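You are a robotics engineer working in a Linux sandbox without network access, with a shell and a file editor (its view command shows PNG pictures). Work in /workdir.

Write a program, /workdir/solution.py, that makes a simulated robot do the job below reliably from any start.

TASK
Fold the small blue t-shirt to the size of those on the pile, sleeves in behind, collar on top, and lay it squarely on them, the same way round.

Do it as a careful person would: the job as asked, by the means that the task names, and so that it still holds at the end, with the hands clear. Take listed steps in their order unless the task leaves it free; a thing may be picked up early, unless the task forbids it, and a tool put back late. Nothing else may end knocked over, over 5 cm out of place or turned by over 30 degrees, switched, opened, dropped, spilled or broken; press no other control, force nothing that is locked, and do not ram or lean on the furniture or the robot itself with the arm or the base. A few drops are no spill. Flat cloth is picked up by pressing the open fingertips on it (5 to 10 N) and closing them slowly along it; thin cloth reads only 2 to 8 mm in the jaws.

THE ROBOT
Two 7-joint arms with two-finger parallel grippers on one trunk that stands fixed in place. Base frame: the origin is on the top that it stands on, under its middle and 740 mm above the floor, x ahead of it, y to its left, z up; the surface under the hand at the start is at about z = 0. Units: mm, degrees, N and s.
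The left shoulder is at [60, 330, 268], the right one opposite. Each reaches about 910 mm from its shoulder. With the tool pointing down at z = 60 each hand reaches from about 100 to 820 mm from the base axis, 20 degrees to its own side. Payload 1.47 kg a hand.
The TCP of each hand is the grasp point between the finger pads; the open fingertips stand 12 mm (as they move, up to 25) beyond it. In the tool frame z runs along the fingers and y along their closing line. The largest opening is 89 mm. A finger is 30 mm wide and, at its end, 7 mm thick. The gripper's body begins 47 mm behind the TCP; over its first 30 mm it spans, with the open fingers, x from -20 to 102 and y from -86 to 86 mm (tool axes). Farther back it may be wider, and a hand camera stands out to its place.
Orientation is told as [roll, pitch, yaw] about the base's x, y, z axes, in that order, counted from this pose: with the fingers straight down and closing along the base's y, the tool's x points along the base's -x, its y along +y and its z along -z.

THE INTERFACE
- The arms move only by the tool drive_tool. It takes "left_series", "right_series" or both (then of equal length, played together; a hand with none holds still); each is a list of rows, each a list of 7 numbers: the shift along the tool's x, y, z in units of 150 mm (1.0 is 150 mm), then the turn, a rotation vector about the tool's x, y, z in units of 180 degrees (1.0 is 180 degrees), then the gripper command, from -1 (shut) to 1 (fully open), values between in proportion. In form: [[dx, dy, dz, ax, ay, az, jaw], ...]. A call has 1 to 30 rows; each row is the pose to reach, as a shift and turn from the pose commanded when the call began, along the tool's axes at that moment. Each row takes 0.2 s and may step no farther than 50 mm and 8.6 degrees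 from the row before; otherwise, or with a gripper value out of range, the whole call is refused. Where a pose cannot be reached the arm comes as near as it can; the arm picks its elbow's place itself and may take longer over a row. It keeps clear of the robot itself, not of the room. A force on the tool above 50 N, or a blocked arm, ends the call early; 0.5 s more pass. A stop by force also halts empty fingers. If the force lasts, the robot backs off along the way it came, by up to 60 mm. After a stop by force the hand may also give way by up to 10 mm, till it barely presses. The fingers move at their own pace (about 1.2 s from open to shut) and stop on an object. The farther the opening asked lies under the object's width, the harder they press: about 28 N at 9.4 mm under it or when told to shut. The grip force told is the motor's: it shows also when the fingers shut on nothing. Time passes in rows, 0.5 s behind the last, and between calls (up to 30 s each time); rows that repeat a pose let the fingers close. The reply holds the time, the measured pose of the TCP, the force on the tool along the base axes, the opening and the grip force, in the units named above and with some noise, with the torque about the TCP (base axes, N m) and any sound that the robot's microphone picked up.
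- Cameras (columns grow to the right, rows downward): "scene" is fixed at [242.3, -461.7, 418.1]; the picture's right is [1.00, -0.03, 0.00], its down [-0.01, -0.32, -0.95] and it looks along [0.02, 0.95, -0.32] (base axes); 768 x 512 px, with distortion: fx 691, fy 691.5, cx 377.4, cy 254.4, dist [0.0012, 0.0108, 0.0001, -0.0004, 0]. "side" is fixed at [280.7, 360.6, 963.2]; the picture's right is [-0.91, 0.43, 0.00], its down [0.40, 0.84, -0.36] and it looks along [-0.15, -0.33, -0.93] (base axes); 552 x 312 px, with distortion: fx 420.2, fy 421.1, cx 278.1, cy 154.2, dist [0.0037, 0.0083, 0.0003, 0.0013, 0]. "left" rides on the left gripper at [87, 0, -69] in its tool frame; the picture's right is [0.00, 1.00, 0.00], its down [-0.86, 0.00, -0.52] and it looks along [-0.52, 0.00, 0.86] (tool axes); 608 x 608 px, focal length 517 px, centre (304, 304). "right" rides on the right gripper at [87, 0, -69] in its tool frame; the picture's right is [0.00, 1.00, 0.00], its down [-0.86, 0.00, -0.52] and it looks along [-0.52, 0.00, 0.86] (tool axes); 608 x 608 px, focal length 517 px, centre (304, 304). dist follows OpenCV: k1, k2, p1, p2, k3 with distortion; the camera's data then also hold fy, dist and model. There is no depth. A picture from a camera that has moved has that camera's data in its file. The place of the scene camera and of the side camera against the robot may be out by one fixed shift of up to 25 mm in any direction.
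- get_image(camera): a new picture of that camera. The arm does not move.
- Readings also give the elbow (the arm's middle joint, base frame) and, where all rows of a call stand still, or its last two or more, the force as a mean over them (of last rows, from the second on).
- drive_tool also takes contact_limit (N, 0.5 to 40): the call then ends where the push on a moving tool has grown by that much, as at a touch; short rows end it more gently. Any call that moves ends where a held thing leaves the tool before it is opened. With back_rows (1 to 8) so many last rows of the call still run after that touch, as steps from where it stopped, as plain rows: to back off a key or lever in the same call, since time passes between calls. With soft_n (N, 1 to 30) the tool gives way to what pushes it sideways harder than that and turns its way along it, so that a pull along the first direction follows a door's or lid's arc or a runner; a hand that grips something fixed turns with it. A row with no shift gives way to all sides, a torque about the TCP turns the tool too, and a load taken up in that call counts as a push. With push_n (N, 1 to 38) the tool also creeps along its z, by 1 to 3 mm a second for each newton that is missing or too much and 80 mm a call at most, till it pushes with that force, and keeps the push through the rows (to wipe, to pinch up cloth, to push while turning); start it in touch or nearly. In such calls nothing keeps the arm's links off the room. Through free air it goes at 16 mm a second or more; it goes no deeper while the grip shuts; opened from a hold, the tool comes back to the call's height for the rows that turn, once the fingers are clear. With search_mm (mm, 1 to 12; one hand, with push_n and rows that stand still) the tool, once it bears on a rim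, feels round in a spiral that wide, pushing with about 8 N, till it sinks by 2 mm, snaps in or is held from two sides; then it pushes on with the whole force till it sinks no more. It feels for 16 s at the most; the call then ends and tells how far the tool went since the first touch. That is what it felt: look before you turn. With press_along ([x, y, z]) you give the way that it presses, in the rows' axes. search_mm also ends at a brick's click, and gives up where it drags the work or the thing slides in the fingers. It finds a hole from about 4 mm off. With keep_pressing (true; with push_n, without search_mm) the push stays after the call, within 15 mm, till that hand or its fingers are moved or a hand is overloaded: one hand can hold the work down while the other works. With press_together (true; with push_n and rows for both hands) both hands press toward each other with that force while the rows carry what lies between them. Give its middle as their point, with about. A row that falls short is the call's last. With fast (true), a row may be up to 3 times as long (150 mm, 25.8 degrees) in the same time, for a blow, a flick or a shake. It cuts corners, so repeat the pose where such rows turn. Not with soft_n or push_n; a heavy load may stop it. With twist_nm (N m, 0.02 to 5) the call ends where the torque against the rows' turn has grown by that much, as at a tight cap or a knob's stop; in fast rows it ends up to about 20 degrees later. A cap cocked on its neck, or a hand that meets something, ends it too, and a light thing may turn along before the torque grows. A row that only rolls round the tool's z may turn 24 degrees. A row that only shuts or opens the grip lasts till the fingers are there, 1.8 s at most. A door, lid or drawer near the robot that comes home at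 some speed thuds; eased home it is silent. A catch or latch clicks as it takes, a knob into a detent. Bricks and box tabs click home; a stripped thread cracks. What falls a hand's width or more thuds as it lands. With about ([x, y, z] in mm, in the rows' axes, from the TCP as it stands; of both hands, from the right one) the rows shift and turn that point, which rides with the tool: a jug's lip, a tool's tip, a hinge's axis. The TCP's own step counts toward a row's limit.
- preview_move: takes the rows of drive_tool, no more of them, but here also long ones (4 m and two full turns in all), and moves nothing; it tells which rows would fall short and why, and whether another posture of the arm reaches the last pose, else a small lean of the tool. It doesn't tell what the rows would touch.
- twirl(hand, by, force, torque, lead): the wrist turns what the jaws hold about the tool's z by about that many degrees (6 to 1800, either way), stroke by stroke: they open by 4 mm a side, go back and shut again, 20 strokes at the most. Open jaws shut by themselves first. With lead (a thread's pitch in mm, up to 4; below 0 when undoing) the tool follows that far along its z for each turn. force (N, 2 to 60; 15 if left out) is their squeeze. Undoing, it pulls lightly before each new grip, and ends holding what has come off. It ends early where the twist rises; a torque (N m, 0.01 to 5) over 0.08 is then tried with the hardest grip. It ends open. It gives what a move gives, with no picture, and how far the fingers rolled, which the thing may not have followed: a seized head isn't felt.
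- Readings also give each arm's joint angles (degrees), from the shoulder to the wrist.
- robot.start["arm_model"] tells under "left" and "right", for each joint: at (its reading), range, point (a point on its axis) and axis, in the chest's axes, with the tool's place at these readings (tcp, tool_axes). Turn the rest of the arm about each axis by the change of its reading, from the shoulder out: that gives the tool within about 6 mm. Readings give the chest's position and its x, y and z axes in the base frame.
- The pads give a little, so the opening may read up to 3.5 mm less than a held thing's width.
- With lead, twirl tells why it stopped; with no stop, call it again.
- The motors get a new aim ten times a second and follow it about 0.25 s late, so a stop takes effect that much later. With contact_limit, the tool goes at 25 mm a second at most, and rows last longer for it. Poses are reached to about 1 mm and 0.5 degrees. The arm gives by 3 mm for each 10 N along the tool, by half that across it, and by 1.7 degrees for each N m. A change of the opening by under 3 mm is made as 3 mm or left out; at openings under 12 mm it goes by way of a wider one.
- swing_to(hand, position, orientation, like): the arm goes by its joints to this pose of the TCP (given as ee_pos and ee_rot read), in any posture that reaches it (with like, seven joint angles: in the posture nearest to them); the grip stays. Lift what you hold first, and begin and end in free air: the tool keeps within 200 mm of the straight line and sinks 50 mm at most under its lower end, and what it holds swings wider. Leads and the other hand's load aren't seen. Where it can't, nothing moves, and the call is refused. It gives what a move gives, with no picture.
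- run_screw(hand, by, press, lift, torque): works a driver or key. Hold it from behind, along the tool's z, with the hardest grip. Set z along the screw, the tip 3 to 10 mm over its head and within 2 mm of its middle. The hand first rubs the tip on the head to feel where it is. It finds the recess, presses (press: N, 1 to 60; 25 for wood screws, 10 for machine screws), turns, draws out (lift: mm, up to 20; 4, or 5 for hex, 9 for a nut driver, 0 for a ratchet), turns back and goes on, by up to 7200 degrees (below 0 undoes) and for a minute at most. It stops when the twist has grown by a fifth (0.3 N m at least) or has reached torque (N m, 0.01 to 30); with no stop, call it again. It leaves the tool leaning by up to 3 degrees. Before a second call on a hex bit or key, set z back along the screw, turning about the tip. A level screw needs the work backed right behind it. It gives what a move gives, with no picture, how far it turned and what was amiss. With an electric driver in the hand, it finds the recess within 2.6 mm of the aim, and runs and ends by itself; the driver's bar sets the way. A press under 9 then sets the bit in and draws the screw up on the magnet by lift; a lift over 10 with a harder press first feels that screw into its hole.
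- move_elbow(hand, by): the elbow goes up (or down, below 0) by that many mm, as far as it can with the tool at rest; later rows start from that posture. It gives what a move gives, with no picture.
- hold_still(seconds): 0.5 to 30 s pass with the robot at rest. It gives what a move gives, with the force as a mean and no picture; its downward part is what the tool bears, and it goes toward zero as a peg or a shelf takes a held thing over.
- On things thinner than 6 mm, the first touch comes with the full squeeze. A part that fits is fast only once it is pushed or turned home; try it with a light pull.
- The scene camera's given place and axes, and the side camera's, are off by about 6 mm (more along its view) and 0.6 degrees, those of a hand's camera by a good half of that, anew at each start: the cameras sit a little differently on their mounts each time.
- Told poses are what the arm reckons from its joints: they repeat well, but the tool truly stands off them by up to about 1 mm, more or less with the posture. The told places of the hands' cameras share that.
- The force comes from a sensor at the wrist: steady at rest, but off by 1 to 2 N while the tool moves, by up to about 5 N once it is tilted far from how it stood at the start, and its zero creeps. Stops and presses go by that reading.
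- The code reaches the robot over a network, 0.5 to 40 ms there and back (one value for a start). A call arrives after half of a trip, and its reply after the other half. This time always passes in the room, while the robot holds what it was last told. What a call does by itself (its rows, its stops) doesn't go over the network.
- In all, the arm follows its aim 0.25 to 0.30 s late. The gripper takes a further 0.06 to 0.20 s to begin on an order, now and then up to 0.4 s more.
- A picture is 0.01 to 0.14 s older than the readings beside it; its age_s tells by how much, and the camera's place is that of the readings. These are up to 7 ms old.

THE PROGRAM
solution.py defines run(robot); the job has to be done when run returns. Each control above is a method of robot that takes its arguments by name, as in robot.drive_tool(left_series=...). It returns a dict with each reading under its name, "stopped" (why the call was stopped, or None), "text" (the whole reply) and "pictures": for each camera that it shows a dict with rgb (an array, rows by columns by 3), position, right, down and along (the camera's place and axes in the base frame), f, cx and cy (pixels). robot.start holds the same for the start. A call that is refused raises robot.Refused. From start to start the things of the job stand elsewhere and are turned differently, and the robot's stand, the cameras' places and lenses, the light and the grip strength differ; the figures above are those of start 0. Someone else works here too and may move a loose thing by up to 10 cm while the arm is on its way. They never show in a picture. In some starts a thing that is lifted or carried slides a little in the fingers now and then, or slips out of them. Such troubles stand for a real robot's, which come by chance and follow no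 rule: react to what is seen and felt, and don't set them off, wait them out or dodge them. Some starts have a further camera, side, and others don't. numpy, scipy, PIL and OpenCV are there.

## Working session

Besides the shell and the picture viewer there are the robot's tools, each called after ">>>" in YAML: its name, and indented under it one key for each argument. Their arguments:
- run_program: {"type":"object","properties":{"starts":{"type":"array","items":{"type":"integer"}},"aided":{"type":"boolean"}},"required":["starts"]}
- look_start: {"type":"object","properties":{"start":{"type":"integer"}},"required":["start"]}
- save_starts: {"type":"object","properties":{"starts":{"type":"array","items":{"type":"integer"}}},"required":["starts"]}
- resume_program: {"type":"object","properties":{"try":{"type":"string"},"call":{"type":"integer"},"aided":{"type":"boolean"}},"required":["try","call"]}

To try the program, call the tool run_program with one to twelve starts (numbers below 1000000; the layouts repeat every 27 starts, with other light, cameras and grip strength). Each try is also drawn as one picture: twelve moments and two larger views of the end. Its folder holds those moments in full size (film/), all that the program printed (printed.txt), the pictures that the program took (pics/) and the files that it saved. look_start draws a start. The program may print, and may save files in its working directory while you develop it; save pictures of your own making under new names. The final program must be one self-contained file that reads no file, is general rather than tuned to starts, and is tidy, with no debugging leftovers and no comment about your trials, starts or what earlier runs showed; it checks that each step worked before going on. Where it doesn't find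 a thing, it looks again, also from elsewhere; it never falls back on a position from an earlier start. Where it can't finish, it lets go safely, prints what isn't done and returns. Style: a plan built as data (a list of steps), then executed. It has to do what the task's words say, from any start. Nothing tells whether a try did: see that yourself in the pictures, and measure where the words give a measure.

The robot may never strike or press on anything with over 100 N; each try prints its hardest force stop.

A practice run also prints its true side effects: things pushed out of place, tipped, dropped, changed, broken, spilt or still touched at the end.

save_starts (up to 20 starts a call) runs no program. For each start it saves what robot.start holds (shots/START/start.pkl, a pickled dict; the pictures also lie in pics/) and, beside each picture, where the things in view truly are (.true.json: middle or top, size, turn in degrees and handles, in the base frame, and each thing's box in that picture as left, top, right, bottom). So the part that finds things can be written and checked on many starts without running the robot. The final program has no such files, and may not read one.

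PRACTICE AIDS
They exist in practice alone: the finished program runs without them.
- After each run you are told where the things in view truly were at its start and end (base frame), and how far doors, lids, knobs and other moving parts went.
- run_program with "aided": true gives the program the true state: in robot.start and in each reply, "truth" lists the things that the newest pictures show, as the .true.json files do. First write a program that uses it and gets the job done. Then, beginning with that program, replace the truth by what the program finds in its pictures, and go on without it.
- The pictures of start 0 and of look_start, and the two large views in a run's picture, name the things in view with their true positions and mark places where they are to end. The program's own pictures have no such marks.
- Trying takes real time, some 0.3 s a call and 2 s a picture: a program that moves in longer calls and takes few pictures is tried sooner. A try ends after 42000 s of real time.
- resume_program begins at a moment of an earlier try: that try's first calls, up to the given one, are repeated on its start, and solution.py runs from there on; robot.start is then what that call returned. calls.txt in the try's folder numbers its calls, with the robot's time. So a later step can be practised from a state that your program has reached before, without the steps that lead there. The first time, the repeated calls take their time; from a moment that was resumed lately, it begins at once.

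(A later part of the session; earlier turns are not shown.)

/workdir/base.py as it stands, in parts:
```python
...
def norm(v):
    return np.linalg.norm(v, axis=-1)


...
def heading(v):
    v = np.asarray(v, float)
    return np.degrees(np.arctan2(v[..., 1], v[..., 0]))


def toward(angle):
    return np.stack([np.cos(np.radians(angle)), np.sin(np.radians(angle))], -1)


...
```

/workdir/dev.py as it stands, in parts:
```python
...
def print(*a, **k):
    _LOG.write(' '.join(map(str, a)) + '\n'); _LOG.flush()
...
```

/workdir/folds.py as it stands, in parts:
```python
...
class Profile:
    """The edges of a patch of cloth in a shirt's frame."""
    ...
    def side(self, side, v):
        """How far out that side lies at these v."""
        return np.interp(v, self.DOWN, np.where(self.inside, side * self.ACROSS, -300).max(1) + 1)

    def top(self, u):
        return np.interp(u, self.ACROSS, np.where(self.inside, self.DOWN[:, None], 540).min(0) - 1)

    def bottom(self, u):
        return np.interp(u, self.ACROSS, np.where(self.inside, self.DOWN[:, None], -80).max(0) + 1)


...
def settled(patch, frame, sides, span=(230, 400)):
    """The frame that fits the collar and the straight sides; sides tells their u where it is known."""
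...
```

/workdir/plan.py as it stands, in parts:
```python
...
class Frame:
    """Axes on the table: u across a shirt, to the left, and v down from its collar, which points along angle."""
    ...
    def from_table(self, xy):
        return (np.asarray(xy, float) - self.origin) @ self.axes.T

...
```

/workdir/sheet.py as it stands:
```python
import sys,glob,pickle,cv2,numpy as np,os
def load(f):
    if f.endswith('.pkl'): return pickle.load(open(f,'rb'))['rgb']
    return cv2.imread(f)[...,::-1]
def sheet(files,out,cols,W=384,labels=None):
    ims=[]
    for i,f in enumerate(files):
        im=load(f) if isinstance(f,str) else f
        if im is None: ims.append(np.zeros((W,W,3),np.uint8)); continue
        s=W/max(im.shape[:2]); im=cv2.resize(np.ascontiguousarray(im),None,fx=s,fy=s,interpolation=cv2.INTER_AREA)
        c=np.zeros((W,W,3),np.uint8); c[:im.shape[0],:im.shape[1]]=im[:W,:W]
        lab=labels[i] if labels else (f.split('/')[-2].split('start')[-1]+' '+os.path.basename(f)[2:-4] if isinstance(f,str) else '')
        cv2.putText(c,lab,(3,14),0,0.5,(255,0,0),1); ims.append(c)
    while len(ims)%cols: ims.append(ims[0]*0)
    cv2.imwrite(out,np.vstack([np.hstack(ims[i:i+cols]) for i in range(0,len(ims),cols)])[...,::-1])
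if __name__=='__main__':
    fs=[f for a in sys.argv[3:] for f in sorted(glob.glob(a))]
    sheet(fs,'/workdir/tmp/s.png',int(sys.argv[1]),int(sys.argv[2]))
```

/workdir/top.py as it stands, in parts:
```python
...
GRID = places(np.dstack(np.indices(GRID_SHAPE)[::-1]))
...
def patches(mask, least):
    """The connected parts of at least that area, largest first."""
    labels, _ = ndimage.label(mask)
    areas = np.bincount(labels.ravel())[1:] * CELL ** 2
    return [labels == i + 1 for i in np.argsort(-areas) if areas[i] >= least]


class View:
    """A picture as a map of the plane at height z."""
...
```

```bash
cd /workdir && for s in 24 12 18 21 22 3 8 2 9 15 0 5; do echo "== $s"; grep -E "^(PILE|SITE|STATE|TIPS|HEM|WIDTH|LAY|    NOTE|    STOP)" runs/010_start$s/log.txt | cut -c1-190 | sed 's/array//g'; done; ls runs/010_start24; cat tv.py mv.py
```

```text
== 24
LAYOUT 24 {}
PILE [ 361.5 -300.1] 14.054825519798674 180.2187820791928 216.17041965890368 57.09847338814376 0.9310546784254604 wall 786.0
SITE [643.6  99.8] 8.518518518518519 [ 7.8 25.  25.  25. ]
STATE 34436 no logo None
TIPS ((([307.5, 190.5]), ([ 0.2, -1. ]), np.float64(83.7082041431151)), (([395.5, -60.7]), ([-0.5,  0.9]), np.float64(96.42242567489745))) 21.75
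    STOP stopped in row 4 (right hand): the force on the tool changed by as much as was asked; the commanded pose now lies on the row's line, as far along as t
WIDTH 225.93745793647128 270.2678053923397
LAY 7.75
STATE 97972 up None
HEM [ 482.2 -107.1] [523.9 187.2] 21.75
    STOP stopped in row 3 (left hand): the force on the tool changed by as much as was asked; the commanded pose now lies on the row's line, as far along as th
WIDTH 254.51364018830913 269.3560190684879
LAY 7.75
STATE 136264 no logo None
HEM [184.6 171.6] [ 235.4 -122.8] 21.75
    STOP stopped in row 3 (left hand): the force on the tool changed by as much as was asked; the commanded pose now lies on the row's line, as far along as th
WIDTH 255.99728182660132 266.8556183655902
LAY 7.75
== 12
LAYOUT 12 {'bite': 34}
PILE [ 287.6 -359.8] 13.641541926975396 179.5953338412197 215.43415365706446 50.91161206951381 0.9308632263941566 wall 734.0
SITE [672.7  -1.6] -13.333333333333332 [11.5 21.8 25.  25. ]
STATE 33356 no logo None
TIPS ((([252.2, 121.2]), ([ 0.6, -0.8]), np.float64(81.41998085283886)), (([412. , -89.2]), ([-0.6,  0.8]), np.float64(95.14237803287143))) 18.5
    STOP stopped in row 4 (left hand): the force on the tool changed by as much as was asked; the commanded pose now lies on the row's line, as far along as th
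WIDTH 224.27859419374897 272.62800568135424
LAY 11.5
STATE 87016 no logo None
TIPS ((([184.7, -35.9]), ([0.8, 0.6]), np.float64(73.43331679669976)), (([561.2, 114.5]), ([-1. ,  0.2]), np.float64(120.37130196096908))) 21.75
    STOP stopped in row 6 (right hand): the force on the tool changed by as much as was asked; the commanded pose now lies on the row's line, as far along as t
WIDTH 368.2771697319937 438.44099471263416
LAY 15.0
STATE 82356 up None
HEM [529.2 146.6] [280.1 315.1] 18.5
    STOP stopped in row 4 (left hand): the force on the tool changed by as much as was asked; the commanded pose now lies on the row's line, as far along as th
WIDTH 254.7853948304028 278.8401174854093
LAY 11.5
== 18
LAYOUT 18 {}
PILE [ 284.8 -362.4] 25.717274106522652 181.35025274063372 215.6750054608373 45.11523105051822 0.9305413436884498 wall 786.0
SITE [608.7 -12. ] 2.1296296296296298 [11.5 25.  21.8 25. ]
STATE 32860 no logo None
TIPS ((([229. , 110.1]), ([ 0.8, -0.7]), np.float64(81.08732280724205)), (([436.8, -50.4]), ([-0.8,  0.6]), np.float64(94.92652203238544))) 25.0
    STOP stopped in row 4 (left hand): the force on the tool changed by as much as was asked; the commanded pose now lies on the row's line, as far along as th
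WIDTH 222.66051997186247 266.6352388627056
LAY 11.5
STATE 96484 up None
HEM [ 422.  -203.7] [518.8  74.3] 25.0
    STOP stopped in row 3 (right hand): the force on the tool changed by as much as was asked; the commanded pose now lies on the row's line, as far along as t
WIDTH 252.35259483484114 262.5178483085247
LAY 11.5
STATE 136784 no logo None
HEM [150.2 123.3] [ 161.9 -173.8] 22.5
    STOP stopped in row 3 (right hand): the force on the tool changed by as much as was asked; the commanded pose now lies on the row's line, as far along as t
WIDTH 255.33766396300254 267.692476591061
LAY 11.5
== 21
LAYOUT 21 {'by_fold': 1}
PILE [ 347.7 -351. ] 24.110770786478497 178.76720772319658 213.59657325344676 51.0994764835915 0.9303357795850127 wall 784.0
SITE [674.5 -33.8] -10.0 [ 7.8 25.  25.  25. ]
STATE 32716 no logo None
TIPS ((([247.2,  86.5]), ([ 0.6, -0.8]), np.float64(81.74012444881164)), (([ 397.7, -128. ]), ([-0.7,  0.7]), np.float64(95.68370662866478))) 18.5
    STOP stopped in row 4 (left hand): the force on the tool changed by as much as was asked; the commanded pose now lies on the row's line, as far along as th
WIDTH 222.248457496263 261.36093955783645
LAY 7.75
STATE 98116 up None
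HEM [ 460.2 -179.1] [594.2  75.1] 18.5
    STOP stopped in row 3 (right hand): the force on the tool changed by as much as was asked; the commanded pose now lies on the row's line, as far along as t
WIDTH 245.3913809808404 264.6938128347109
LAY 7.75
STATE 118900 no logo None
HEM [276.6 180.3] [ 220.7 -109.8] 19.3734279958486
    STOP stopped in row 3 (right hand): the force on the tool changed by as much as was asked; the commanded pose now lies on the row's line, as far along as t
WIDTH 252.5592389842991 264.4992452119085
LAY 7.75
== 22
LAYOUT 22 {'one_hand': 1}
PILE [ 362.7 -391.1] 15.944745329435058 179.81688744165638 214.86353742795566 54.65883372869126 0.9307359427388443 wall 784.0
SITE [661.1  57.9] 15.0 [ 7.8 25.  25.  25. ]
STATE 33636 no logo None
TIPS ((([284.2, 203.2]), ([ 0.5, -0.9]), np.float64(80.40764421870485)), (([413.5, -27.4]), ([-0.5,  0.9]), np.float64(95.1551110355384))) 21.75
    STOP stopped in row 4 (left hand): the force on the tool changed by as much as was asked; the commanded pose now lies on the row's line, as far along as th
WIDTH 223.07225389829006 273.23681715899346
LAY 7.75
STATE 94220 up None
HEM [ 526.4 -170.7] [549.9 117.3] 21.75
    STOP stopped in row 3 (right hand): the force on the tool changed by as much as was asked; the commanded pose now lies on the row's line, as far along as t
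WIDTH 245.66858047063252 270.2499434603304
LAY 7.75
STATE 135964 no logo None
HEM [181.9  95.5] [ 260.1 -203.7] 21.75
    STOP stopped in row 3 (left hand): the force on the tool changed by as much as was asked; the commanded pose now lies on the row's line, as far along as th
WIDTH 265.9759695488637 282.6298072750681
LAY 7.75
== 3
LAYOUT 3 {'by_fold': 1, 'one_hand': 1}
PILE [ 375.1 -309.2] -12.742061038531808 179.93825554402613 215.8404436913538 50.75124984820155 0.9255894634793289 wall 782.0
SITE [657.4  95.8] 8.333333333333332 [ 7.8 25.  25.  25. ]
STATE 33212 no logo None
TIPS ((([339.8, 143.1]), ([ 0.2, -1. ]), np.float64(80.84847163892297)), (([ 402.7, -112.8]), ([-0.5,  0.9]), np.float64(94.99967051158204))) 21.75
    STOP stopped in row 4 (left hand): the force on the tool changed by as much as was asked; the commanded pose now lies on the row's line, as far along as th
WIDTH 223.37607544273118 268.0472808543797
LAY 7.75
STATE 97564 up None
HEM [ 487.  -103.6] [525.2 190. ] 21.75
    STOP stopped in row 4 (left hand): the force on the tool changed by as much as was asked; the commanded pose now lies on the row's line, as far along as th
WIDTH 253.27156172133152 277.2088699546175
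LAY 7.75
STATE 132048 no logo None
HEM [181.2 162.7] [ 240.3 -125.4] 21.75
    STOP stopped in row 4 (right hand): the force on the tool changed by as much as was asked; the commanded pose now lies on the row's line, as far along as t
WIDTH 251.36057823666835 280.7426429999735
LAY 7.75
== 8
LAYOUT 8 {'by_fold': 1, 'bite': 34}
PILE [ 444.7 -289.6] -22.62134280385571 178.35890321136827 215.06067371186467 59.8145018193718 0.9300801169530419 wall 788.0
SITE [713.4 100.5] 7.407407407407405 [ 7.8 21.8 25.  25. ]
STATE 33968 no logo None
TIPS ((([269.2, 205.6]), ([ 0.3, -0.9]), np.float64(82.38705602300789)), (([377.5, -36.2]), ([-0.6,  0.8]), np.float64(96.77283607069009))) 15.0
    STOP stopped in row 4 (left hand): the force on the tool changed by as much as was asked; the commanded pose now lies on the row's line, as far along as th
WIDTH 224.81987657037425 265.9184883494218
LAY 7.75
STATE 92512 up None
TIPS ((([256.5, 201.8]), ([ 0.1, -1. ]), np.float64(69.33837257109047)), (([542.3, -94.8]), ([-0.8,  0.7]), np.float64(85.67535179282213))) 18.25
    STOP stopped in row 6 (left hand): the force on the tool changed by as much as was asked; the commanded pose now lies on the row's line, as far along as th
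WIDTH 375.0282607881197 464.7221578739687
LAY 7.75
    STOP stopped in row 18 (right hand): the force on the tool passed its limit at 60 N (the readings are from after the stop); the commanded pose is now the m
== 2
LAYOUT 2 {'bite': 34, 'one_hand': 1}
PILE [ 228.  -551.2] 21.301711858117176 179.63020131189054 216.92469063971555 60.22413555005579 0.9348608751856258 wall 790.0
SITE [683.4 -45. ] 14.074976065957935 [ 7.8 25.  25.  25. ]
STATE 34888 no logo None
TIPS ((([339.7,   7. ]), ([ 0.3, -1. ]), np.float64(81.73980199131748)), (([ 424.8, -249.6]), ([-0.4,  0.9]), np.float64(94.79836203713863))) 18.5
    STOP stopped in row 4 (left hand): the force on the tool changed by as much as was asked; the commanded pose now lies on the row's line, as far along as th
WIDTH 230.58621555102607 277.72908880702334
LAY 7.75
STATE 98920 up None
HEM [ 567.3 -251.6] [562.7  36.5] 18.5
    STOP stopped in row 3 (left hand): the force on the tool changed by as much as was asked; the commanded pose now lies on the row's line, as far along as th
WIDTH 246.26956055296816 266.0866429771248
LAY 5.872038847441786
STATE 126992 no logo None
HEM [210.1  21.3] [ 261.8 -281.1] 18.5
    STOP stopped in row 3 (left hand): the force on the tool changed by as much as was asked; the commanded pose now lies on the row's line, as far along as th
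WIDTH 264.7753838206068 279.06365206592704
LAY 7.75
== 9
LAYOUT 9 {}
PILE [ 434.7 -125.5] -19.692605020093488 180.16331279931848 217.71972141913335 48.00655347946599 0.9325659883689742 wall 788.0
SITE [702.6 218.8] -10.714613502987543 [ 7.8 18.2  8.5 25. ]
STATE 34252 no logo None
TIPS ((([367.4, 266.7]), ([ 0.4, -0.9]), np.float64(81.89692414010109)), (([488.2,  28.7]), ([-0.6,  0.8]), np.float64(96.02873453634173))) 11.25
    STOP stopped in row 4 (left hand): the force on the tool changed by as much as was asked; the commanded pose now lies on the row's line, as far along as th
WIDTH 229.4905075360246 273.03591730350547
LAY 7.75
STATE 100336 up None
HEM [467.4  87.2] [606.4 345.2] 13.277721440378969
    STOP stopped in row 3 (right hand): the force on the tool changed by as much as was asked; the commanded pose now lies on the row's line, as far along as t
WIDTH 259.0378580560767 270.14527353769324
LAY 7.75
STATE 129088 no logo None
HEM [292.3 479.2] [216.7 186.1] 15.0
    STOP stopped in row 3 (right hand): the force on the tool changed by as much as was asked; the commanded pose now lies on the row's line, as far along as t
WIDTH 268.6476441454603 278.8781392935012
LAY 7.657210185635449
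== 15
LAYOUT 15 {}
PILE [ 279.2 -229.4] -9.200806939445693 180.33520547313938 215.42979798142065 57.43601443662561 0.9269599024852225 wall 588.0
SITE [557.3  93.5] 6.085326369867966 [16.5  9.1 22.1 18.2]
STATE 35380 no logo None
TIPS ((([130.6, 211.9]), ([ 0.7, -0.7]), np.float64(47.55549079313025)), (([230.7, -36.1]), ([-0.5,  0.8]), np.float64(92.41950011436471))) 2.0893917083740234
    STOP stopped in row 3 (left hand): the force on the tool changed by as much as was asked; the commanded pose now lies on the row's line, as far along as th
WIDTH 229.22815983681957 257.53201389210045
LAY 17.25
STATE 82824 up None
TIPS ((([ 367.5, -100.2]), ([-0.6,  0.8]), np.float64(100.12563221549165)), (([ 93.1, 212.6]), ([ 0.7, -0.7]), np.float64(119.44523985522036))) 21.25
    NOTE right hand out of reach, approached as far as the arm can: row 7 (row 7: the arm would meet the other arm; short by 29.0 mm and 2.0 degrees)
    STOP stopped in row 6 (left hand): the force on the tool changed by as much as was asked; the commanded pose now lies on the row's line, as far along as th
WIDTH 376.1301360931124 458.2422667018636
LAY 7.75
    STOP stopped in row 6 (left hand): the arm was blocked (arm near the robot's body); the commanded pose is now the measured one
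== 0
LAYOUT 0 {}
PILE [ 311.1 -101.1] 21.290985227267026 180.4758763043515 216.79995660270163 46.37801815220524 0.9325491038563278 wall 686.0
SITE [648.4 215.3] 2.257447566636264 [11.2 11.5 18.8 24.4]
STATE 34580 no logo None
TIPS ((([259.1, 278.4]), ([ 0.4, -0.9]), np.float64(80.83835822150297)), (([373.6,  36.4]), ([-0.6,  0.8]), np.float64(94.46299357285638))) 18.25
    STOP stopped in row 3 (left hand): the force on the tool changed by as much as was asked; the commanded pose now lies on the row's line, as far along as th
WIDTH 235.55269739009194 259.70554558175274
LAY 11.25
STATE 89068 no logo None
HEM [439.   41.5] [499.6 316.9] 18.25
    STOP stopped in row 3 (left hand): the force on the tool changed by as much as was asked; the commanded pose now lies on the row's line, as far along as th
WIDTH 239.82704677821874 260.10398434068793
LAY 11.25
STATE 109688 no logo None
TIPS ((([518.8, 394.6]), ([-0.9, -0.3]), np.float64(92.64094476459344)), (([172.8,  79.7]), ([0.6, 0.8]), np.float64(109.19374860205303))) 21.75
    STOP stopped in row 4 (right hand): the force on the tool changed by as much as was asked; the commanded pose now lies on the row's line, as far along as t
WIDTH 433.26701087105056 477.0210967858238
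LAY -14.692619442939758
    STOP stopped in row 17 (right hand): the force on the tool passed its limit at 106 N (the readings are from after the stop); the commanded pose is now the 
== 5
LAYOUT 5 {}
PILE [231.8  11.2] -26.156016975045997 178.70873475696578 215.38334046370008 52.03393228034912 0.9326883673453379 wall 788.0
SITE [723.7 208. ] -11.729022189198805 [ 7.8 15.   8.5 18.4]
STATE 34288 no logo None
TIPS ((([331.7, 404.3]), ([ 0.6, -0.8]), np.float64(83.94194341460503)), (([510. , 206.3]), ([-0.7,  0.7]), np.float64(96.37301916417243))) 10.788171169202428
    STOP stopped in row 4 (left hand): the force on the tool changed by as much as was asked; the commanded pose now lies on the row's line, as far along as th
WIDTH 228.95626966005 277.8187967623876
LAY 7.75
STATE 94448 up None
HEM [501.6  86.7] [635.5 347.2] 11.25
    STOP stopped in row 4 (left hand): the force on the tool changed by as much as was asked; the commanded pose now lies on the row's line, as far along as th
WIDTH 253.28209841638576 276.42358803403135
LAY 7.75
STATE 111292 no logo None
HEM [335.4 444.4] [265.1 143.9] 11.509533851231254
    STOP stopped in row 3 (left hand): the force on the tool changed by as much as was asked; the commanded pose now lies on the row's line, as far along as th
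WIDTH 274.5884715982377 281.8355823574567
LAY 7.75
calls.txt
film
film.png
log.txt
pics
printed.txt
solution.py
v_002_survey_left.pkl
v_003_survey_right.pkl
v_005_survey_left.pkl
v_007_find_pile_right.pkl
v_009_find_pile_right.pkl
v_011_find_shirt_left.pkl
v_020_find_shirt_left.pkl
v_029_find_shirt_left.pkl
import sys,glob,pickle,numpy as np,cv2
from sheet import *
def project(P, X):
    d = np.asarray(X, float) - P['position']; z = d @ P['along']
    return np.stack([P['cx'] + P['f'] * (d @ P['right']) / z, P['cy'] + P.get('fy', P['f']) * (d @ P['down']) / z], -1)
def ann(f,gamma=0.7,flip=False):
    P=pickle.load(open(f,'rb')); im=(255*(P['rgb']/255.)**gamma).astype(np.uint8)
    fl=P['down'][2]>0.5
    if fl: im=np.ascontiguousarray(im[::-1,::-1])
    for t in P.get('truth') or []:
        if t['name'].startswith('small'):
            for p,l in zip(t['own_corners']+[t['neck']],['h','H','s','S','N']):
                u=project(P,p).astype(int)
                if fl: u=np.array(im.shape[1::-1])-1-u
                cv2.circle(im,tuple(map(int,u)),3,(255,255,0),-1); cv2.putText(im,l,(int(u[0])+4,int(u[1])),0,0.6,(255,80,80),2)
    return im
if __name__=='__main__':
    fs=[f for a in sys.argv[3:] for f in sorted(glob.glob(a))]
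    sheet([ann(f) for f in fs],'/workdir/tmp/s.png',int(sys.argv[1]),int(sys.argv[2]),[f.split('/')[-2].split('start')[-1]+' '+f.split('/')[-1][2:-4] for f in fs])
"""mv.py COLS x0 x1 y0 y1 scale files: metric top maps"""
import sys,glob,pickle
exec(open('/workdir/base.py').read())
def metric(P,x0,x1,y0,y1,s,z=5,truth=True):
    v,u=np.indices((int((x1-x0)*s),int((y1-y0)*s)))
    X=np.dstack([x1-v/s,y1-u/s,u*0+z]); im=cv2.remap(P['rgb'],project(P,X).astype(np.float32),None,cv2.INTER_CUBIC)
    im=(255*np.clip(im/255.*1.25,0,1)**0.8).astype(np.uint8)
    for x in range(int(np.ceil(x0/50)*50),int(x1),50):
        cv2.putText(im,str(x),(0,int((x1-x)*s)+4),0,0.4,(200,0,0),1)
        for y in range(int(np.ceil(y0/50)*50),int(y1),50): cv2.circle(im,(int((y1-y)*s),int((x1-x)*s)),1,(255,0,0),-1)
    for y in range(int(np.ceil(y0/50)*50),int(y1),50): cv2.putText(im,str(y),(int((y1-y)*s)-12,im.shape[0]-3),0,0.4,(200,0,0),1)
    for t in (P.get('truth') or []) if truth else []:
        if t['name'].startswith('small'):
            for p,l in zip(t['own_corners']+[t['neck']],'hHsSN'):
                q=(int((y1-p[1])*s),int((x1-p[0])*s)); cv2.circle(im,q,2,(255,255,0),-1); cv2.putText(im,l,(q[0]+3,q[1]),0,0.45,(255,255,0),1)
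    return im
if __name__=='__main__':
    cols=int(sys.argv[1]); a=list(map(float,sys.argv[2:7])); fs=[f for g in sys.argv[7:] for f in sorted(glob.glob(g))]
    ims=[metric(pickle.load(open(f,'rb')),*a) for f in fs]
    for im,f in zip(ims,fs): cv2.putText(im,f.split('/')[-2]+' '+f.split('/')[-1][2:5],(40,14),0,0.5,(255,0,0),1)
    while len(ims)%cols: ims.append(ims[0]*0)
    cv2.imwrite('/workdir/tmp/s.png',np.vstack([np.hstack(ims[i:i+cols]) for i in range(0,len(ims),cols)])[...,::-1])
```

```bash
cd /workdir && ls runs/010_start*/v_*find_shirt* | wc -l && ls runs/010_start*/v_*find_shirt* | tr '\n' ' ' | sed 's/runs\/010_//g; s/_find_shirt//g' && rm -f tmp/s.png && fs=$(for s in 24 12 18 21 22 3 8 2 9 15 0 5; do ls runs/010_start$s/v_*find_shirt* | sed -n 2p; done) && python tv.py 4 480 $fs
```

```text
35
start0/v_011_left.pkl start0/v_020_left.pkl start0/v_029_left.pkl start12/v_011_right.pkl start12/v_020_left.pkl start12/v_029_left.pkl start12/v_031_left.pkl start15/v_011_left.pkl start15/v_020_left.pkl start18/v_011_right.pkl start18/v_020_right.pkl start18/v_029_right.pkl start2/v_013_right.pkl start2/v_022_right.pkl start2/v_031_right.pkl start21/v_011_right.pkl start21/v_020_right.pkl start21/v_029_right.pkl start22/v_011_left.pkl start22/v_020_right.pkl start22/v_029_right.pkl start24/v_011_left.pkl start24/v_020_left.pkl start24/v_029_left.pkl start3/v_011_right.pkl start3/v_020_left.pkl start3/v_029_left.pkl start5/v_011_left.pkl start5/v_020_left.pkl start5/v_029_left.pkl start8/v_011_left.pkl start8/v_020_left.pkl start9/v_011_left.pkl start9/v_020_left.pkl start9/v_029_left.pkl 
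```

View /workdir/tmp/s.png

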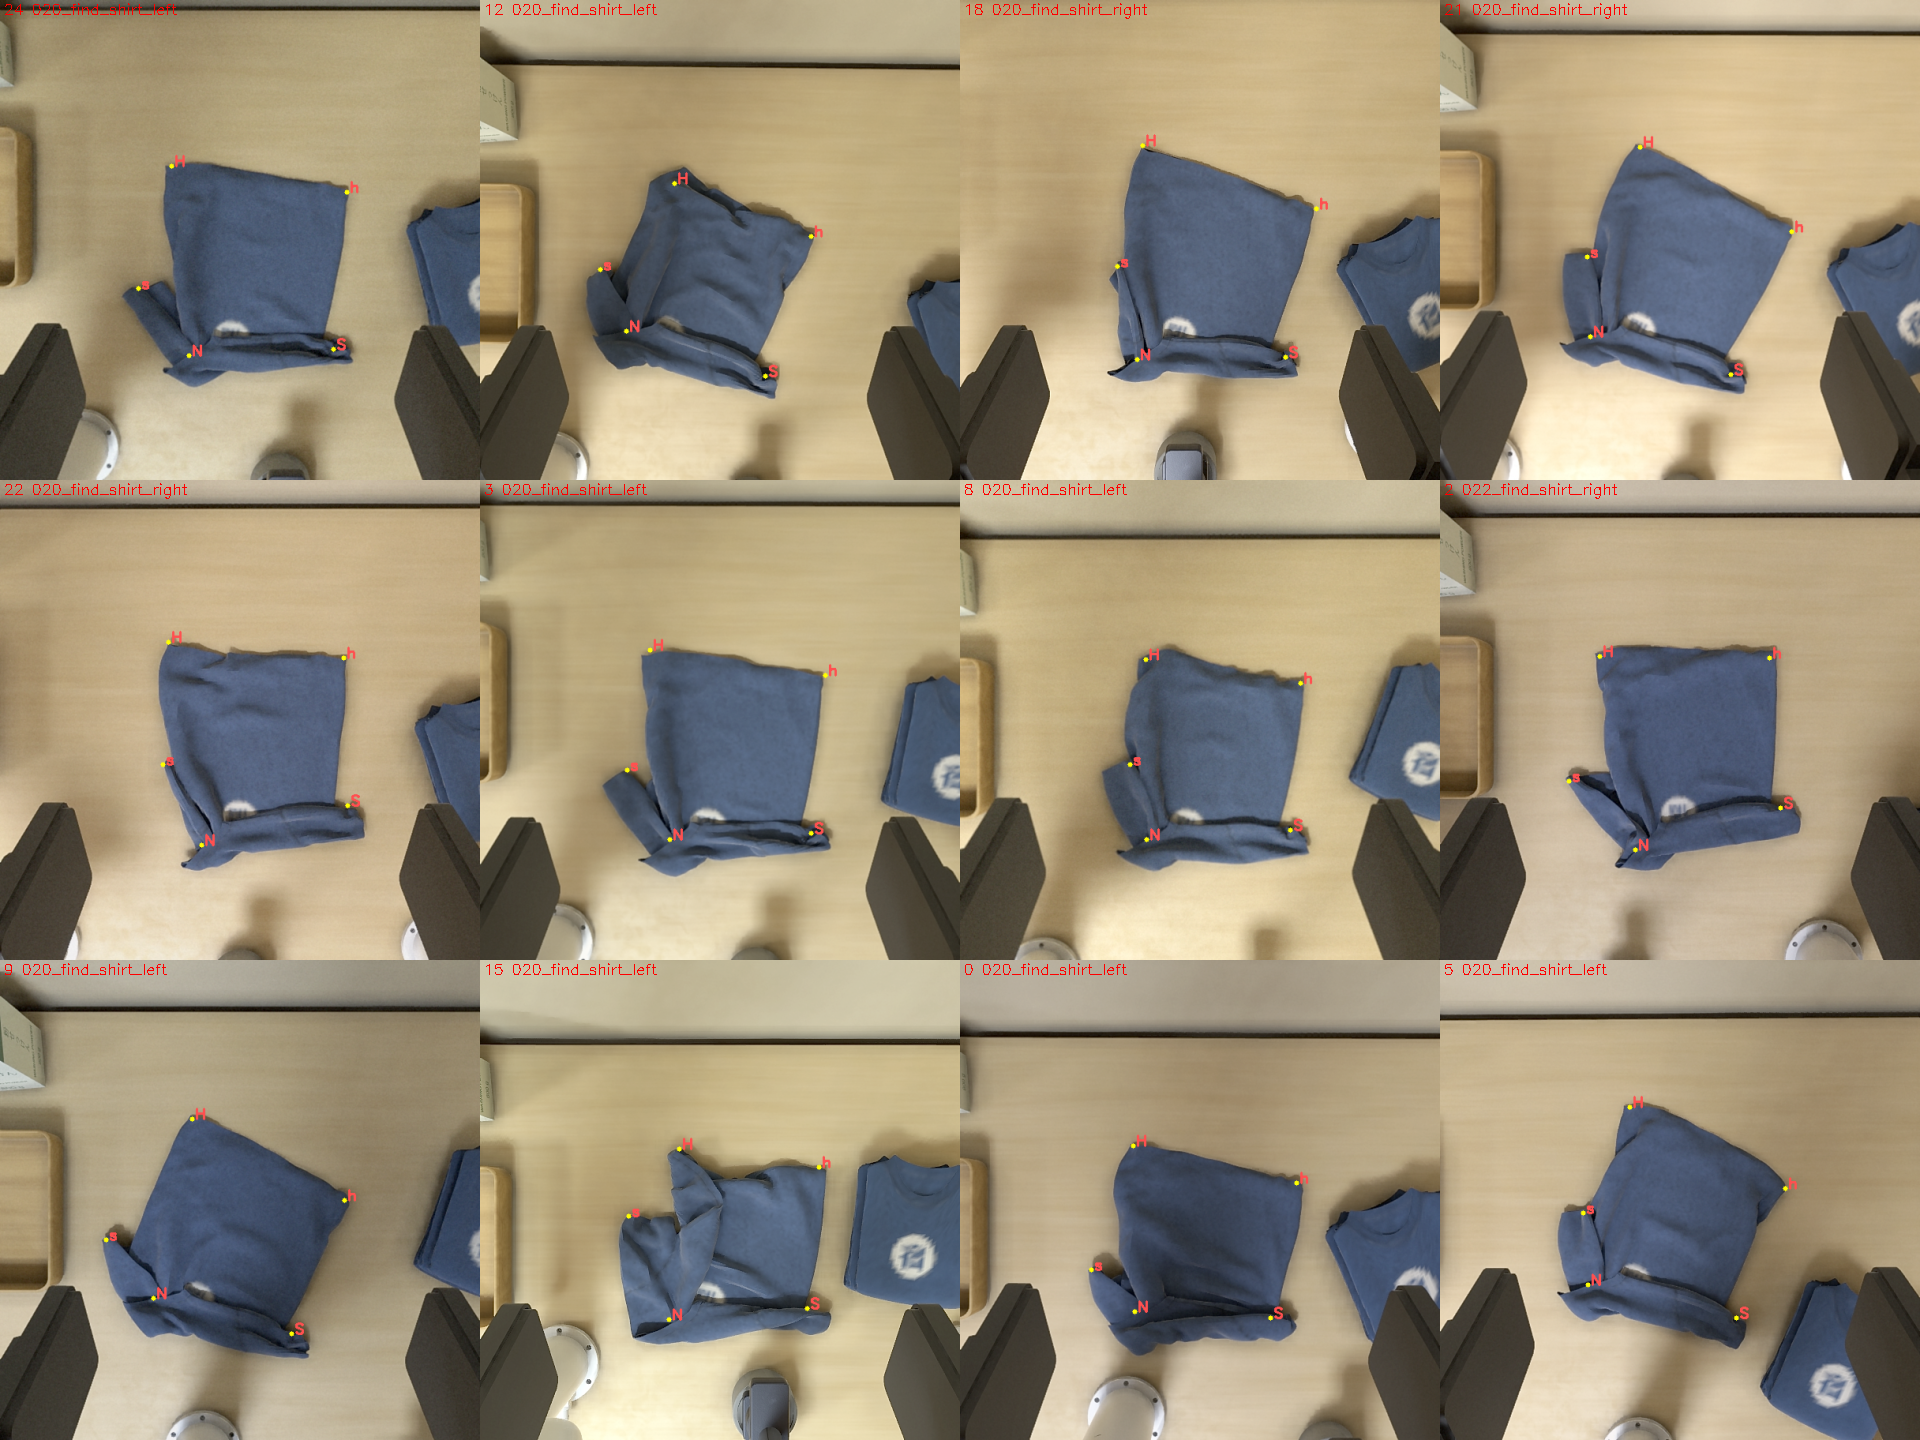

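```bash
cd /workdir && rm -f tmp/s.png && fs=$(for s in 24 12 18 21 22 3 2 9 0 5; do ls runs/010_start$s/v_*find_shirt* | sed -n 3p; done) && python tv.py 4 490 $fs
```

```text
(no output)
```

View /workdir/tmp/s.png

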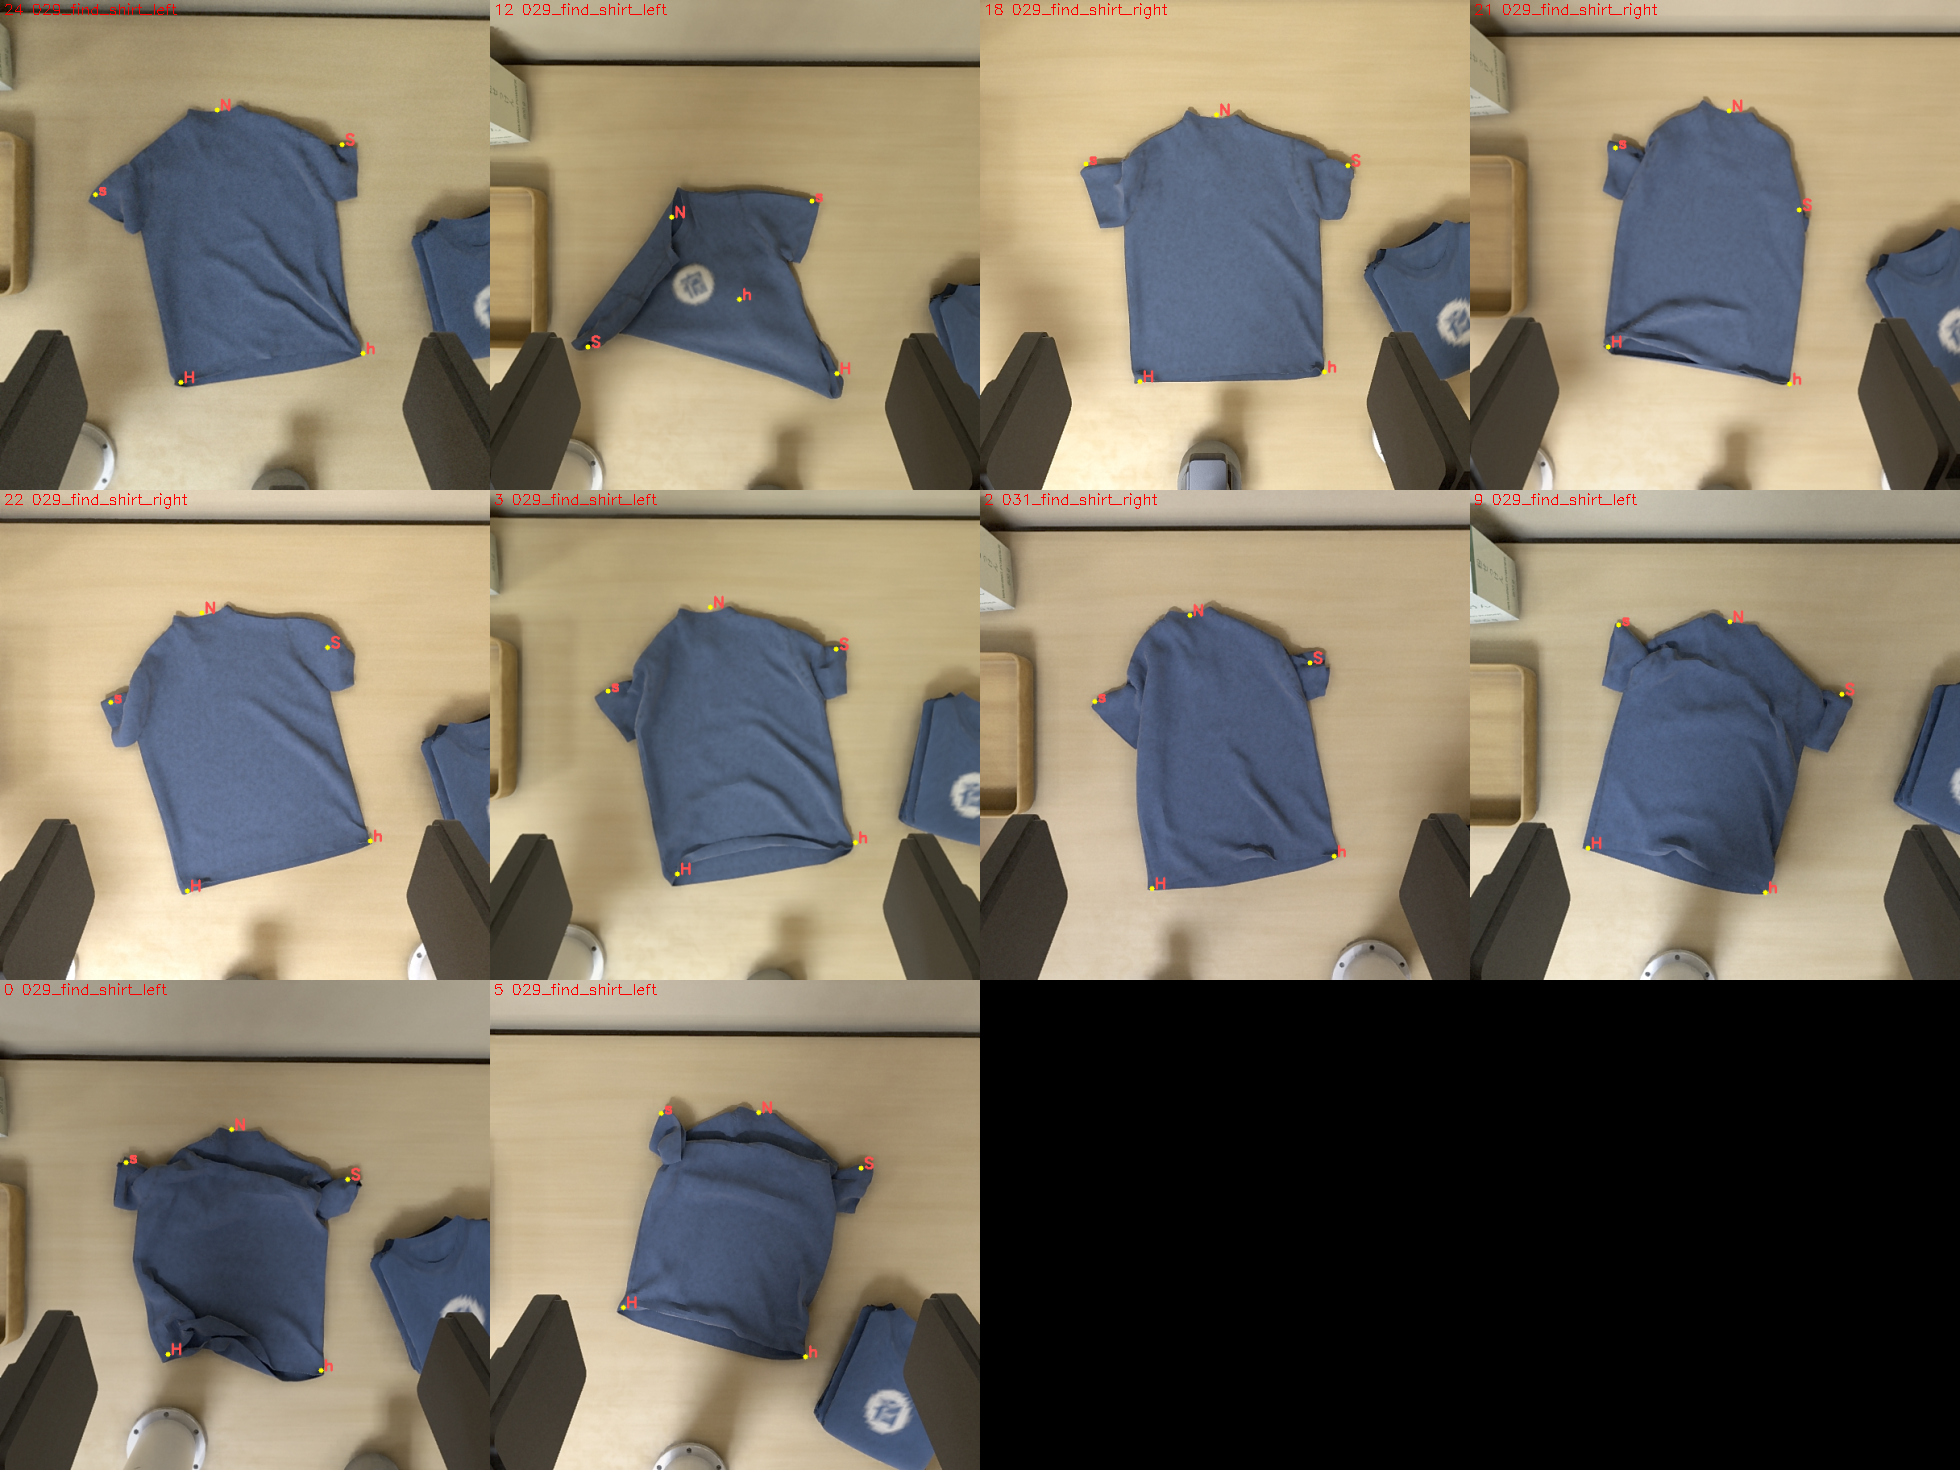

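```bash
cd /workdir && cat > tmp/r2.py <<'EOF'
import sys,glob,pickle
for f in 'base top plan folds'.split(): exec(open(f'/workdir/{f}.py').read())
np.set_printoptions(precision=0,suppress=True,linewidth=200)
for s in sys.argv[1:]:
    f=sorted(glob.glob(f'/workdir/runs/010_start{s}/v_*find_shirt*'))[2]; P=pickle.load(open(f,'rb')); V=View(P,5)
    T=[t for t in P['truth'] if t['name'].startswith('small')][0]
    patch=min(patches(V.cloth,9000),key=lambda p:norm(GRID[p].mean(0)-T['centre'][:2]))
    c=np.array(T['own_corners'])[:,:2]; n=np.array(T['neck'][:2]); a=heading(n-c[:2].mean(0))
    fr=settled(patch,Frame(n+20*toward(a),a),{1:None,-1:None}); p=Profile(patch,fr); v=np.array([60,100,140,180,220,260,300,340,380,410]); u=np.arange(-140,141,20)
    print(s,fr.origin,round(fr.angle,1),'\n L',p.side(1,v),'R',p.side(-1,v),'\n top',p.top(u),'bot',p.bottom(u),'\n truth',fr.from_table(np.vstack([c,n])).round().tolist())
print([t for t in P['truth']][:2])
EOF
python tmp/r2.py 24 18 21 22 3 2 9 5 0; sed -n '/^STATE 136784/,$p' runs/010_start18/log.txt | cut -c1-230 | head -24
```

```text
24 [639. 109.] 9.8 
 L [141. 213. 211. 177. 153. 153. 149. 149. 147. 149.] R [121. 181. 205. 197. 159. 155. 153. 153. 151. 159.] 
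 top [73. 59. 45. 33. 27. 13. 11. 11. 11.  5. 13. 25. 37. 49. 59.] bot [443. 445. 445. 445. 447. 447. 445. 447. 445. 445. 443. 443. 443. 441. 439.] 
 truth [[-163.0, 434.0], [130.0, 431.0], [221.0, 113.0], [-188.0, 98.0], [3.0, 9.0]]
18 [588. -11.] 2.0 
 L [137. 223. 209. 197. 159. 159. 157. 155. 155. 153.] R [145. 211. 207. 193. 157. 157. 157. 157. 155. 157.] 
 top [57. 51. 43. 37. 29. 17. 11. 15. 11.  5. 15. 27. 37. 49. 63.] bot [435. 437. 439. 439. 439. 439. 437. 437. 437. 437. 437. 437. 435. 435. 435.] 
 truth [[-154.0, 425.0], [142.0, 434.0], [214.0, 81.0], [-206.0, 98.0], [2.0, 7.0]]
21 [668. -27.] -7.4 
 L [123. 195. 189. 157. 161. 161. 161. 161. 161. 159.] R [ 97. 111. 125. 141. 141. 145. 145. 145. 145. 145.] 
 top [167. 125.  67.  37.  29.  19.  11.  13.  11.   5.  11.  25.  35.  57.  91.] bot [435. 435. 431. 433. 431. 431. 429. 429. 427. 425. 425. 425. 425. 423. 423.] 
 truth [[-144.0, 434.0], [151.0, 412.0], [182.0, 92.0], [-126.0, 155.0], [6.0, 9.0]]
22 [640.  66.] 15.4 
 L [119. 177. 193. 191. 155. 153. 153. 153. 153. 153.] R [157. 201. 215. 205. 161. 161. 161. 161. 159. 159.] 
 top [53. 49. 43. 33. 25.  7. 13. 11. 11.  3. 17. 29. 41. 61. 81.] bot [441. 443. 443. 443. 443. 441. 441. 439. 439. 439. 437. 435. 437. 435. 437.] 
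 truth [[-163.0, 434.0], [141.0, 433.0], [182.0, 108.0], [-181.0, 115.0], [2.0, 7.0]]
3 [635. 103.] 10.0 
 L [123. 161. 203. 179. 155. 155. 153. 153. 151. 151.] R [117. 175. 197. 187. 153. 155. 155. 153. 153. 159.] 
 top [71. 61. 49. 39. 31. 19. 11. 15. 11.  3. 11. 25. 39. 57. 79.] bot [437. 443. 445. 445. 443. 445. 445. 445. 443. 445. 443. 443. 441. 441. 435.] 
 truth [[-162.0, 418.0], [125.0, 418.0], [189.0, 111.0], [-189.0, 107.0], [1.0, 5.0]]
2 [659. -39.] 9.4 
 L [ 99. 113. 169. 139. 117. 123. 129. 131. 131. 129.] R [125. 195. 211. 167. 169. 171. 173. 175. 175. 179.] 
 top [ 71.  57.  41.  29.  15.   3.   5.   3.  -1.   7.  19.  35.  65. 107. 111.] bot [441. 443. 443. 445. 445. 447. 447. 447. 449. 447. 443. 443. 439. 439. 179.] 
 truth [[-170.0, 429.0], [127.0, 436.0], [171.0, 122.0], [-186.0, 117.0], [-5.0, 8.0]]
9 [659. 223.] -14.8 
 L [195. 195. 193. 155. 157. 159. 157. 157. 157. 157.] R [117. 203. 195. 147. 149. 151. 149. 149. 151. 151.] 
 top [71. 61. 49. 37. 23. 17.  5.  9.  7.  5. 15. 25. 41. 57. 79.] bot [423. 425. 429. 431. 431. 433. 431. 433. 429. 429. 427. 427. 427. 425. 425.] 
 truth [[-149.0, 418.0], [147.0, 422.0], [189.0, 60.0], [-186.0, 79.0], [17.0, 9.0]]
5 [665. 205.] -13.7 
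 L [ 167.  171.  147.  151.  155.  153.  153.  149.  153. -299.] R [ 189.  183.  147.  153.  153.  147.  141.  149.  149. -299.] 
 top [67. 55. 43. 35. 27. 19.  9.  9. 11.  9. 21. 35. 51. 69. 51.] bot [383. 389. 391. 393. 393. 395. 395. 393. 393. 393. 391. 391. 389. 387. 383.] 
 truth [[-156.0, 373.0], [147.0, 371.0], [162.0, 53.0], [-171.0, 58.0], [12.0, 9.0]]
0 [568. 240.] 2.7 
 L [169. 177. 143. 147. 149. 137. 133. 125. -15. -91.] R [141. 221. 201. 165. 159. 155. 151. 149. 147. 115.] 
 top [59. 49. 35. 23.  7.  5.  5. -3. 11. 17. 27. 39. 55. 57. 49.] bot [405. 409. 411. 409. 401. 391. 383. 371. 361. 351. 359. 363. 367. 353. 255.] 
 truth [[-142.0, 393.0], [101.0, 357.0], [157.0, 45.0], [-202.0, 90.0], [-17.0, -1.0]]
[{'name': 'small blue t-shirt', 'centre': [395.0, 225.0, 9.0], 'corners': [[525.0, 400.0, 13.0], [194.0, 337.0, 2.0], [176.0, 86.0, 12.0], [490.0, 25.0, 12.0]], 'top_z': 42.0, 'own_corners': [[182.0, 80.0, 17.0], [207.0, 324.0, 14.0], [516.0, 395.0, 1.0], [488.0, 34.0, 4.0]], 'lies_open': 0.73, 'neck': [570.0, 223.0, 2.0]}]
STATE 136784 no logo None
HEM [150.2 123.3] [ 161.9 -173.8] 22.5
#30 [1242s t=54.8] travel n=5 l:[157 105 133.3] [-0 1 -88] F[-0.2, -0.4, 0.2] o42.1 g0.1 r:[162 -146 136.4] [-0 10 92] F[0.7, 0.0, 0.2] o42.1 g0.0
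      T [168 -179 19] [149 116 8] [499 200 11] [497 -220 5] [580 -9 2] 0.94 32.0 q [38 -45 31 166 25 58 139] [29 -50 38 165 23 68 131]
#31 [1253s t=56.2] pinch n=3 l:[157 105 34.5] [-0 0 -88] F[0.0, 0.0, -0.1] o42.1 g0.1 r:[161 -147 37.3] [0 10 92] F[0.3, -0.2, 0.2] o42.1 g0.0
      T [168 -179 19] [149 116 8] [499 200 11] [497 -220 5] [580 -9 2] 0.94 32.0 q [35 -21 41 172 31 28 138] [28 -27 47 172 25 40 136]
#32 [1324s t=58.5] pinch n=5 l:[158 103 27.2] [0 0 -87] F[-0.1, 1.1, 8.0] o3.5 g24.4 r:[162 -148 28.3] [-0 10 92] F[1.0, -0.8, 6.5] o2.7 g23.9
      T [153 -175 12] [156 119 17] [478 202 11] [487 -225 7] [562 -10 2] 0.91 32.0 q [34 -18 43 172 31 24 139] [26 -24 48 173 25 36 137]
#33 [1441s t=61.9] lay_out n=13 l:[435 109 489.8] [-0 0 -88] F[0.2, -0.5, -0.3] o3.5 g24.1 r:[445 -145 489.0] [0 0 92] F[-0.1, 0.1, -0.3] o2.7 g23.7
      T [434 -168 466] [433 125 479] [457 190 137] [442 -203 130] [469 -5 60] 0.17 491.0 q [14 1 17 72 -0 108 123] [10 -1 16 74 0 108 113]
#34 [1482s t=63.2] lay_out n=4 l:[434 119 490.7] [-0 0 -88] F[0.2, -2.0, 0.0] o3.5 g23.4 r:[446 -156 490.0] [0 0 92] F[-0.3, 1.8, -0.1] o2.7 g24.2
    STOP stopped in row 3 (right hand): the force on the tool changed by as much as was asked; the commanded pose now lies on the row's line, as far along as t
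      T [435 -178 467] [432 135 480] [397 173 135] [413 -198 131] [438 -5 64] 0.13 491.0 q [13 -0 16 73 0 108 121] [9 -2 15 74 0 107 112]
WIDTH 255.33766396300254 267.692476591061
LAY 11.5
#35 [1670s t=68.1] put_down n=21 l:[187 108 32.3] [0 0 -88] F[-0.2, -1.3, 0.2] o3.5 g23.9 r:[201 -162 37.9] [13 -1 92] F[0.2, 0.8, 0.2] o2.3 g24.1
      T [187 -183 18] [186 124 22] [447 162 1] [462 -204 1] [589 -9 2] 0.85 33.0 q [33 -17 34 171 22 25 138] [25 -19 22 170 26 39 111]
#36 [1749s t=70.5] put_down n=6 l:[151 107 141.5] [0 -0 -88] F[0.3, -0.3, 0.2] o29.6 g0.1 r:[164 -160 148.9] [9 9 93] F[0.0, 0.0, 0.2] o30.4 g0.0
      T [178 -190 9] [155 119 8] [446 162 1] [462 -204 1] [587 -8 2] 0.9 30.0 q [42 -47 27 167 23 59 141] [30 -45 25 163 18 73 127]
CRASH Traceback (most recent call last):
  File "solution.py", line 1037, in run
    _run(Spy(robot))
    ~~~~^^^^^^^^^^^^
  File "solution.py", line 989, in run
```

```bash
cd /workdir && rm -f tmp/s.png && python mv.py 2 130 470 -540 -200 2.2 'runs/010_start18/v_007*' 'runs/010_start18/v_009*' 'runs/010_start21/v_007*' 'runs/010_start21/v_009*'
```

```text
(no output)
```

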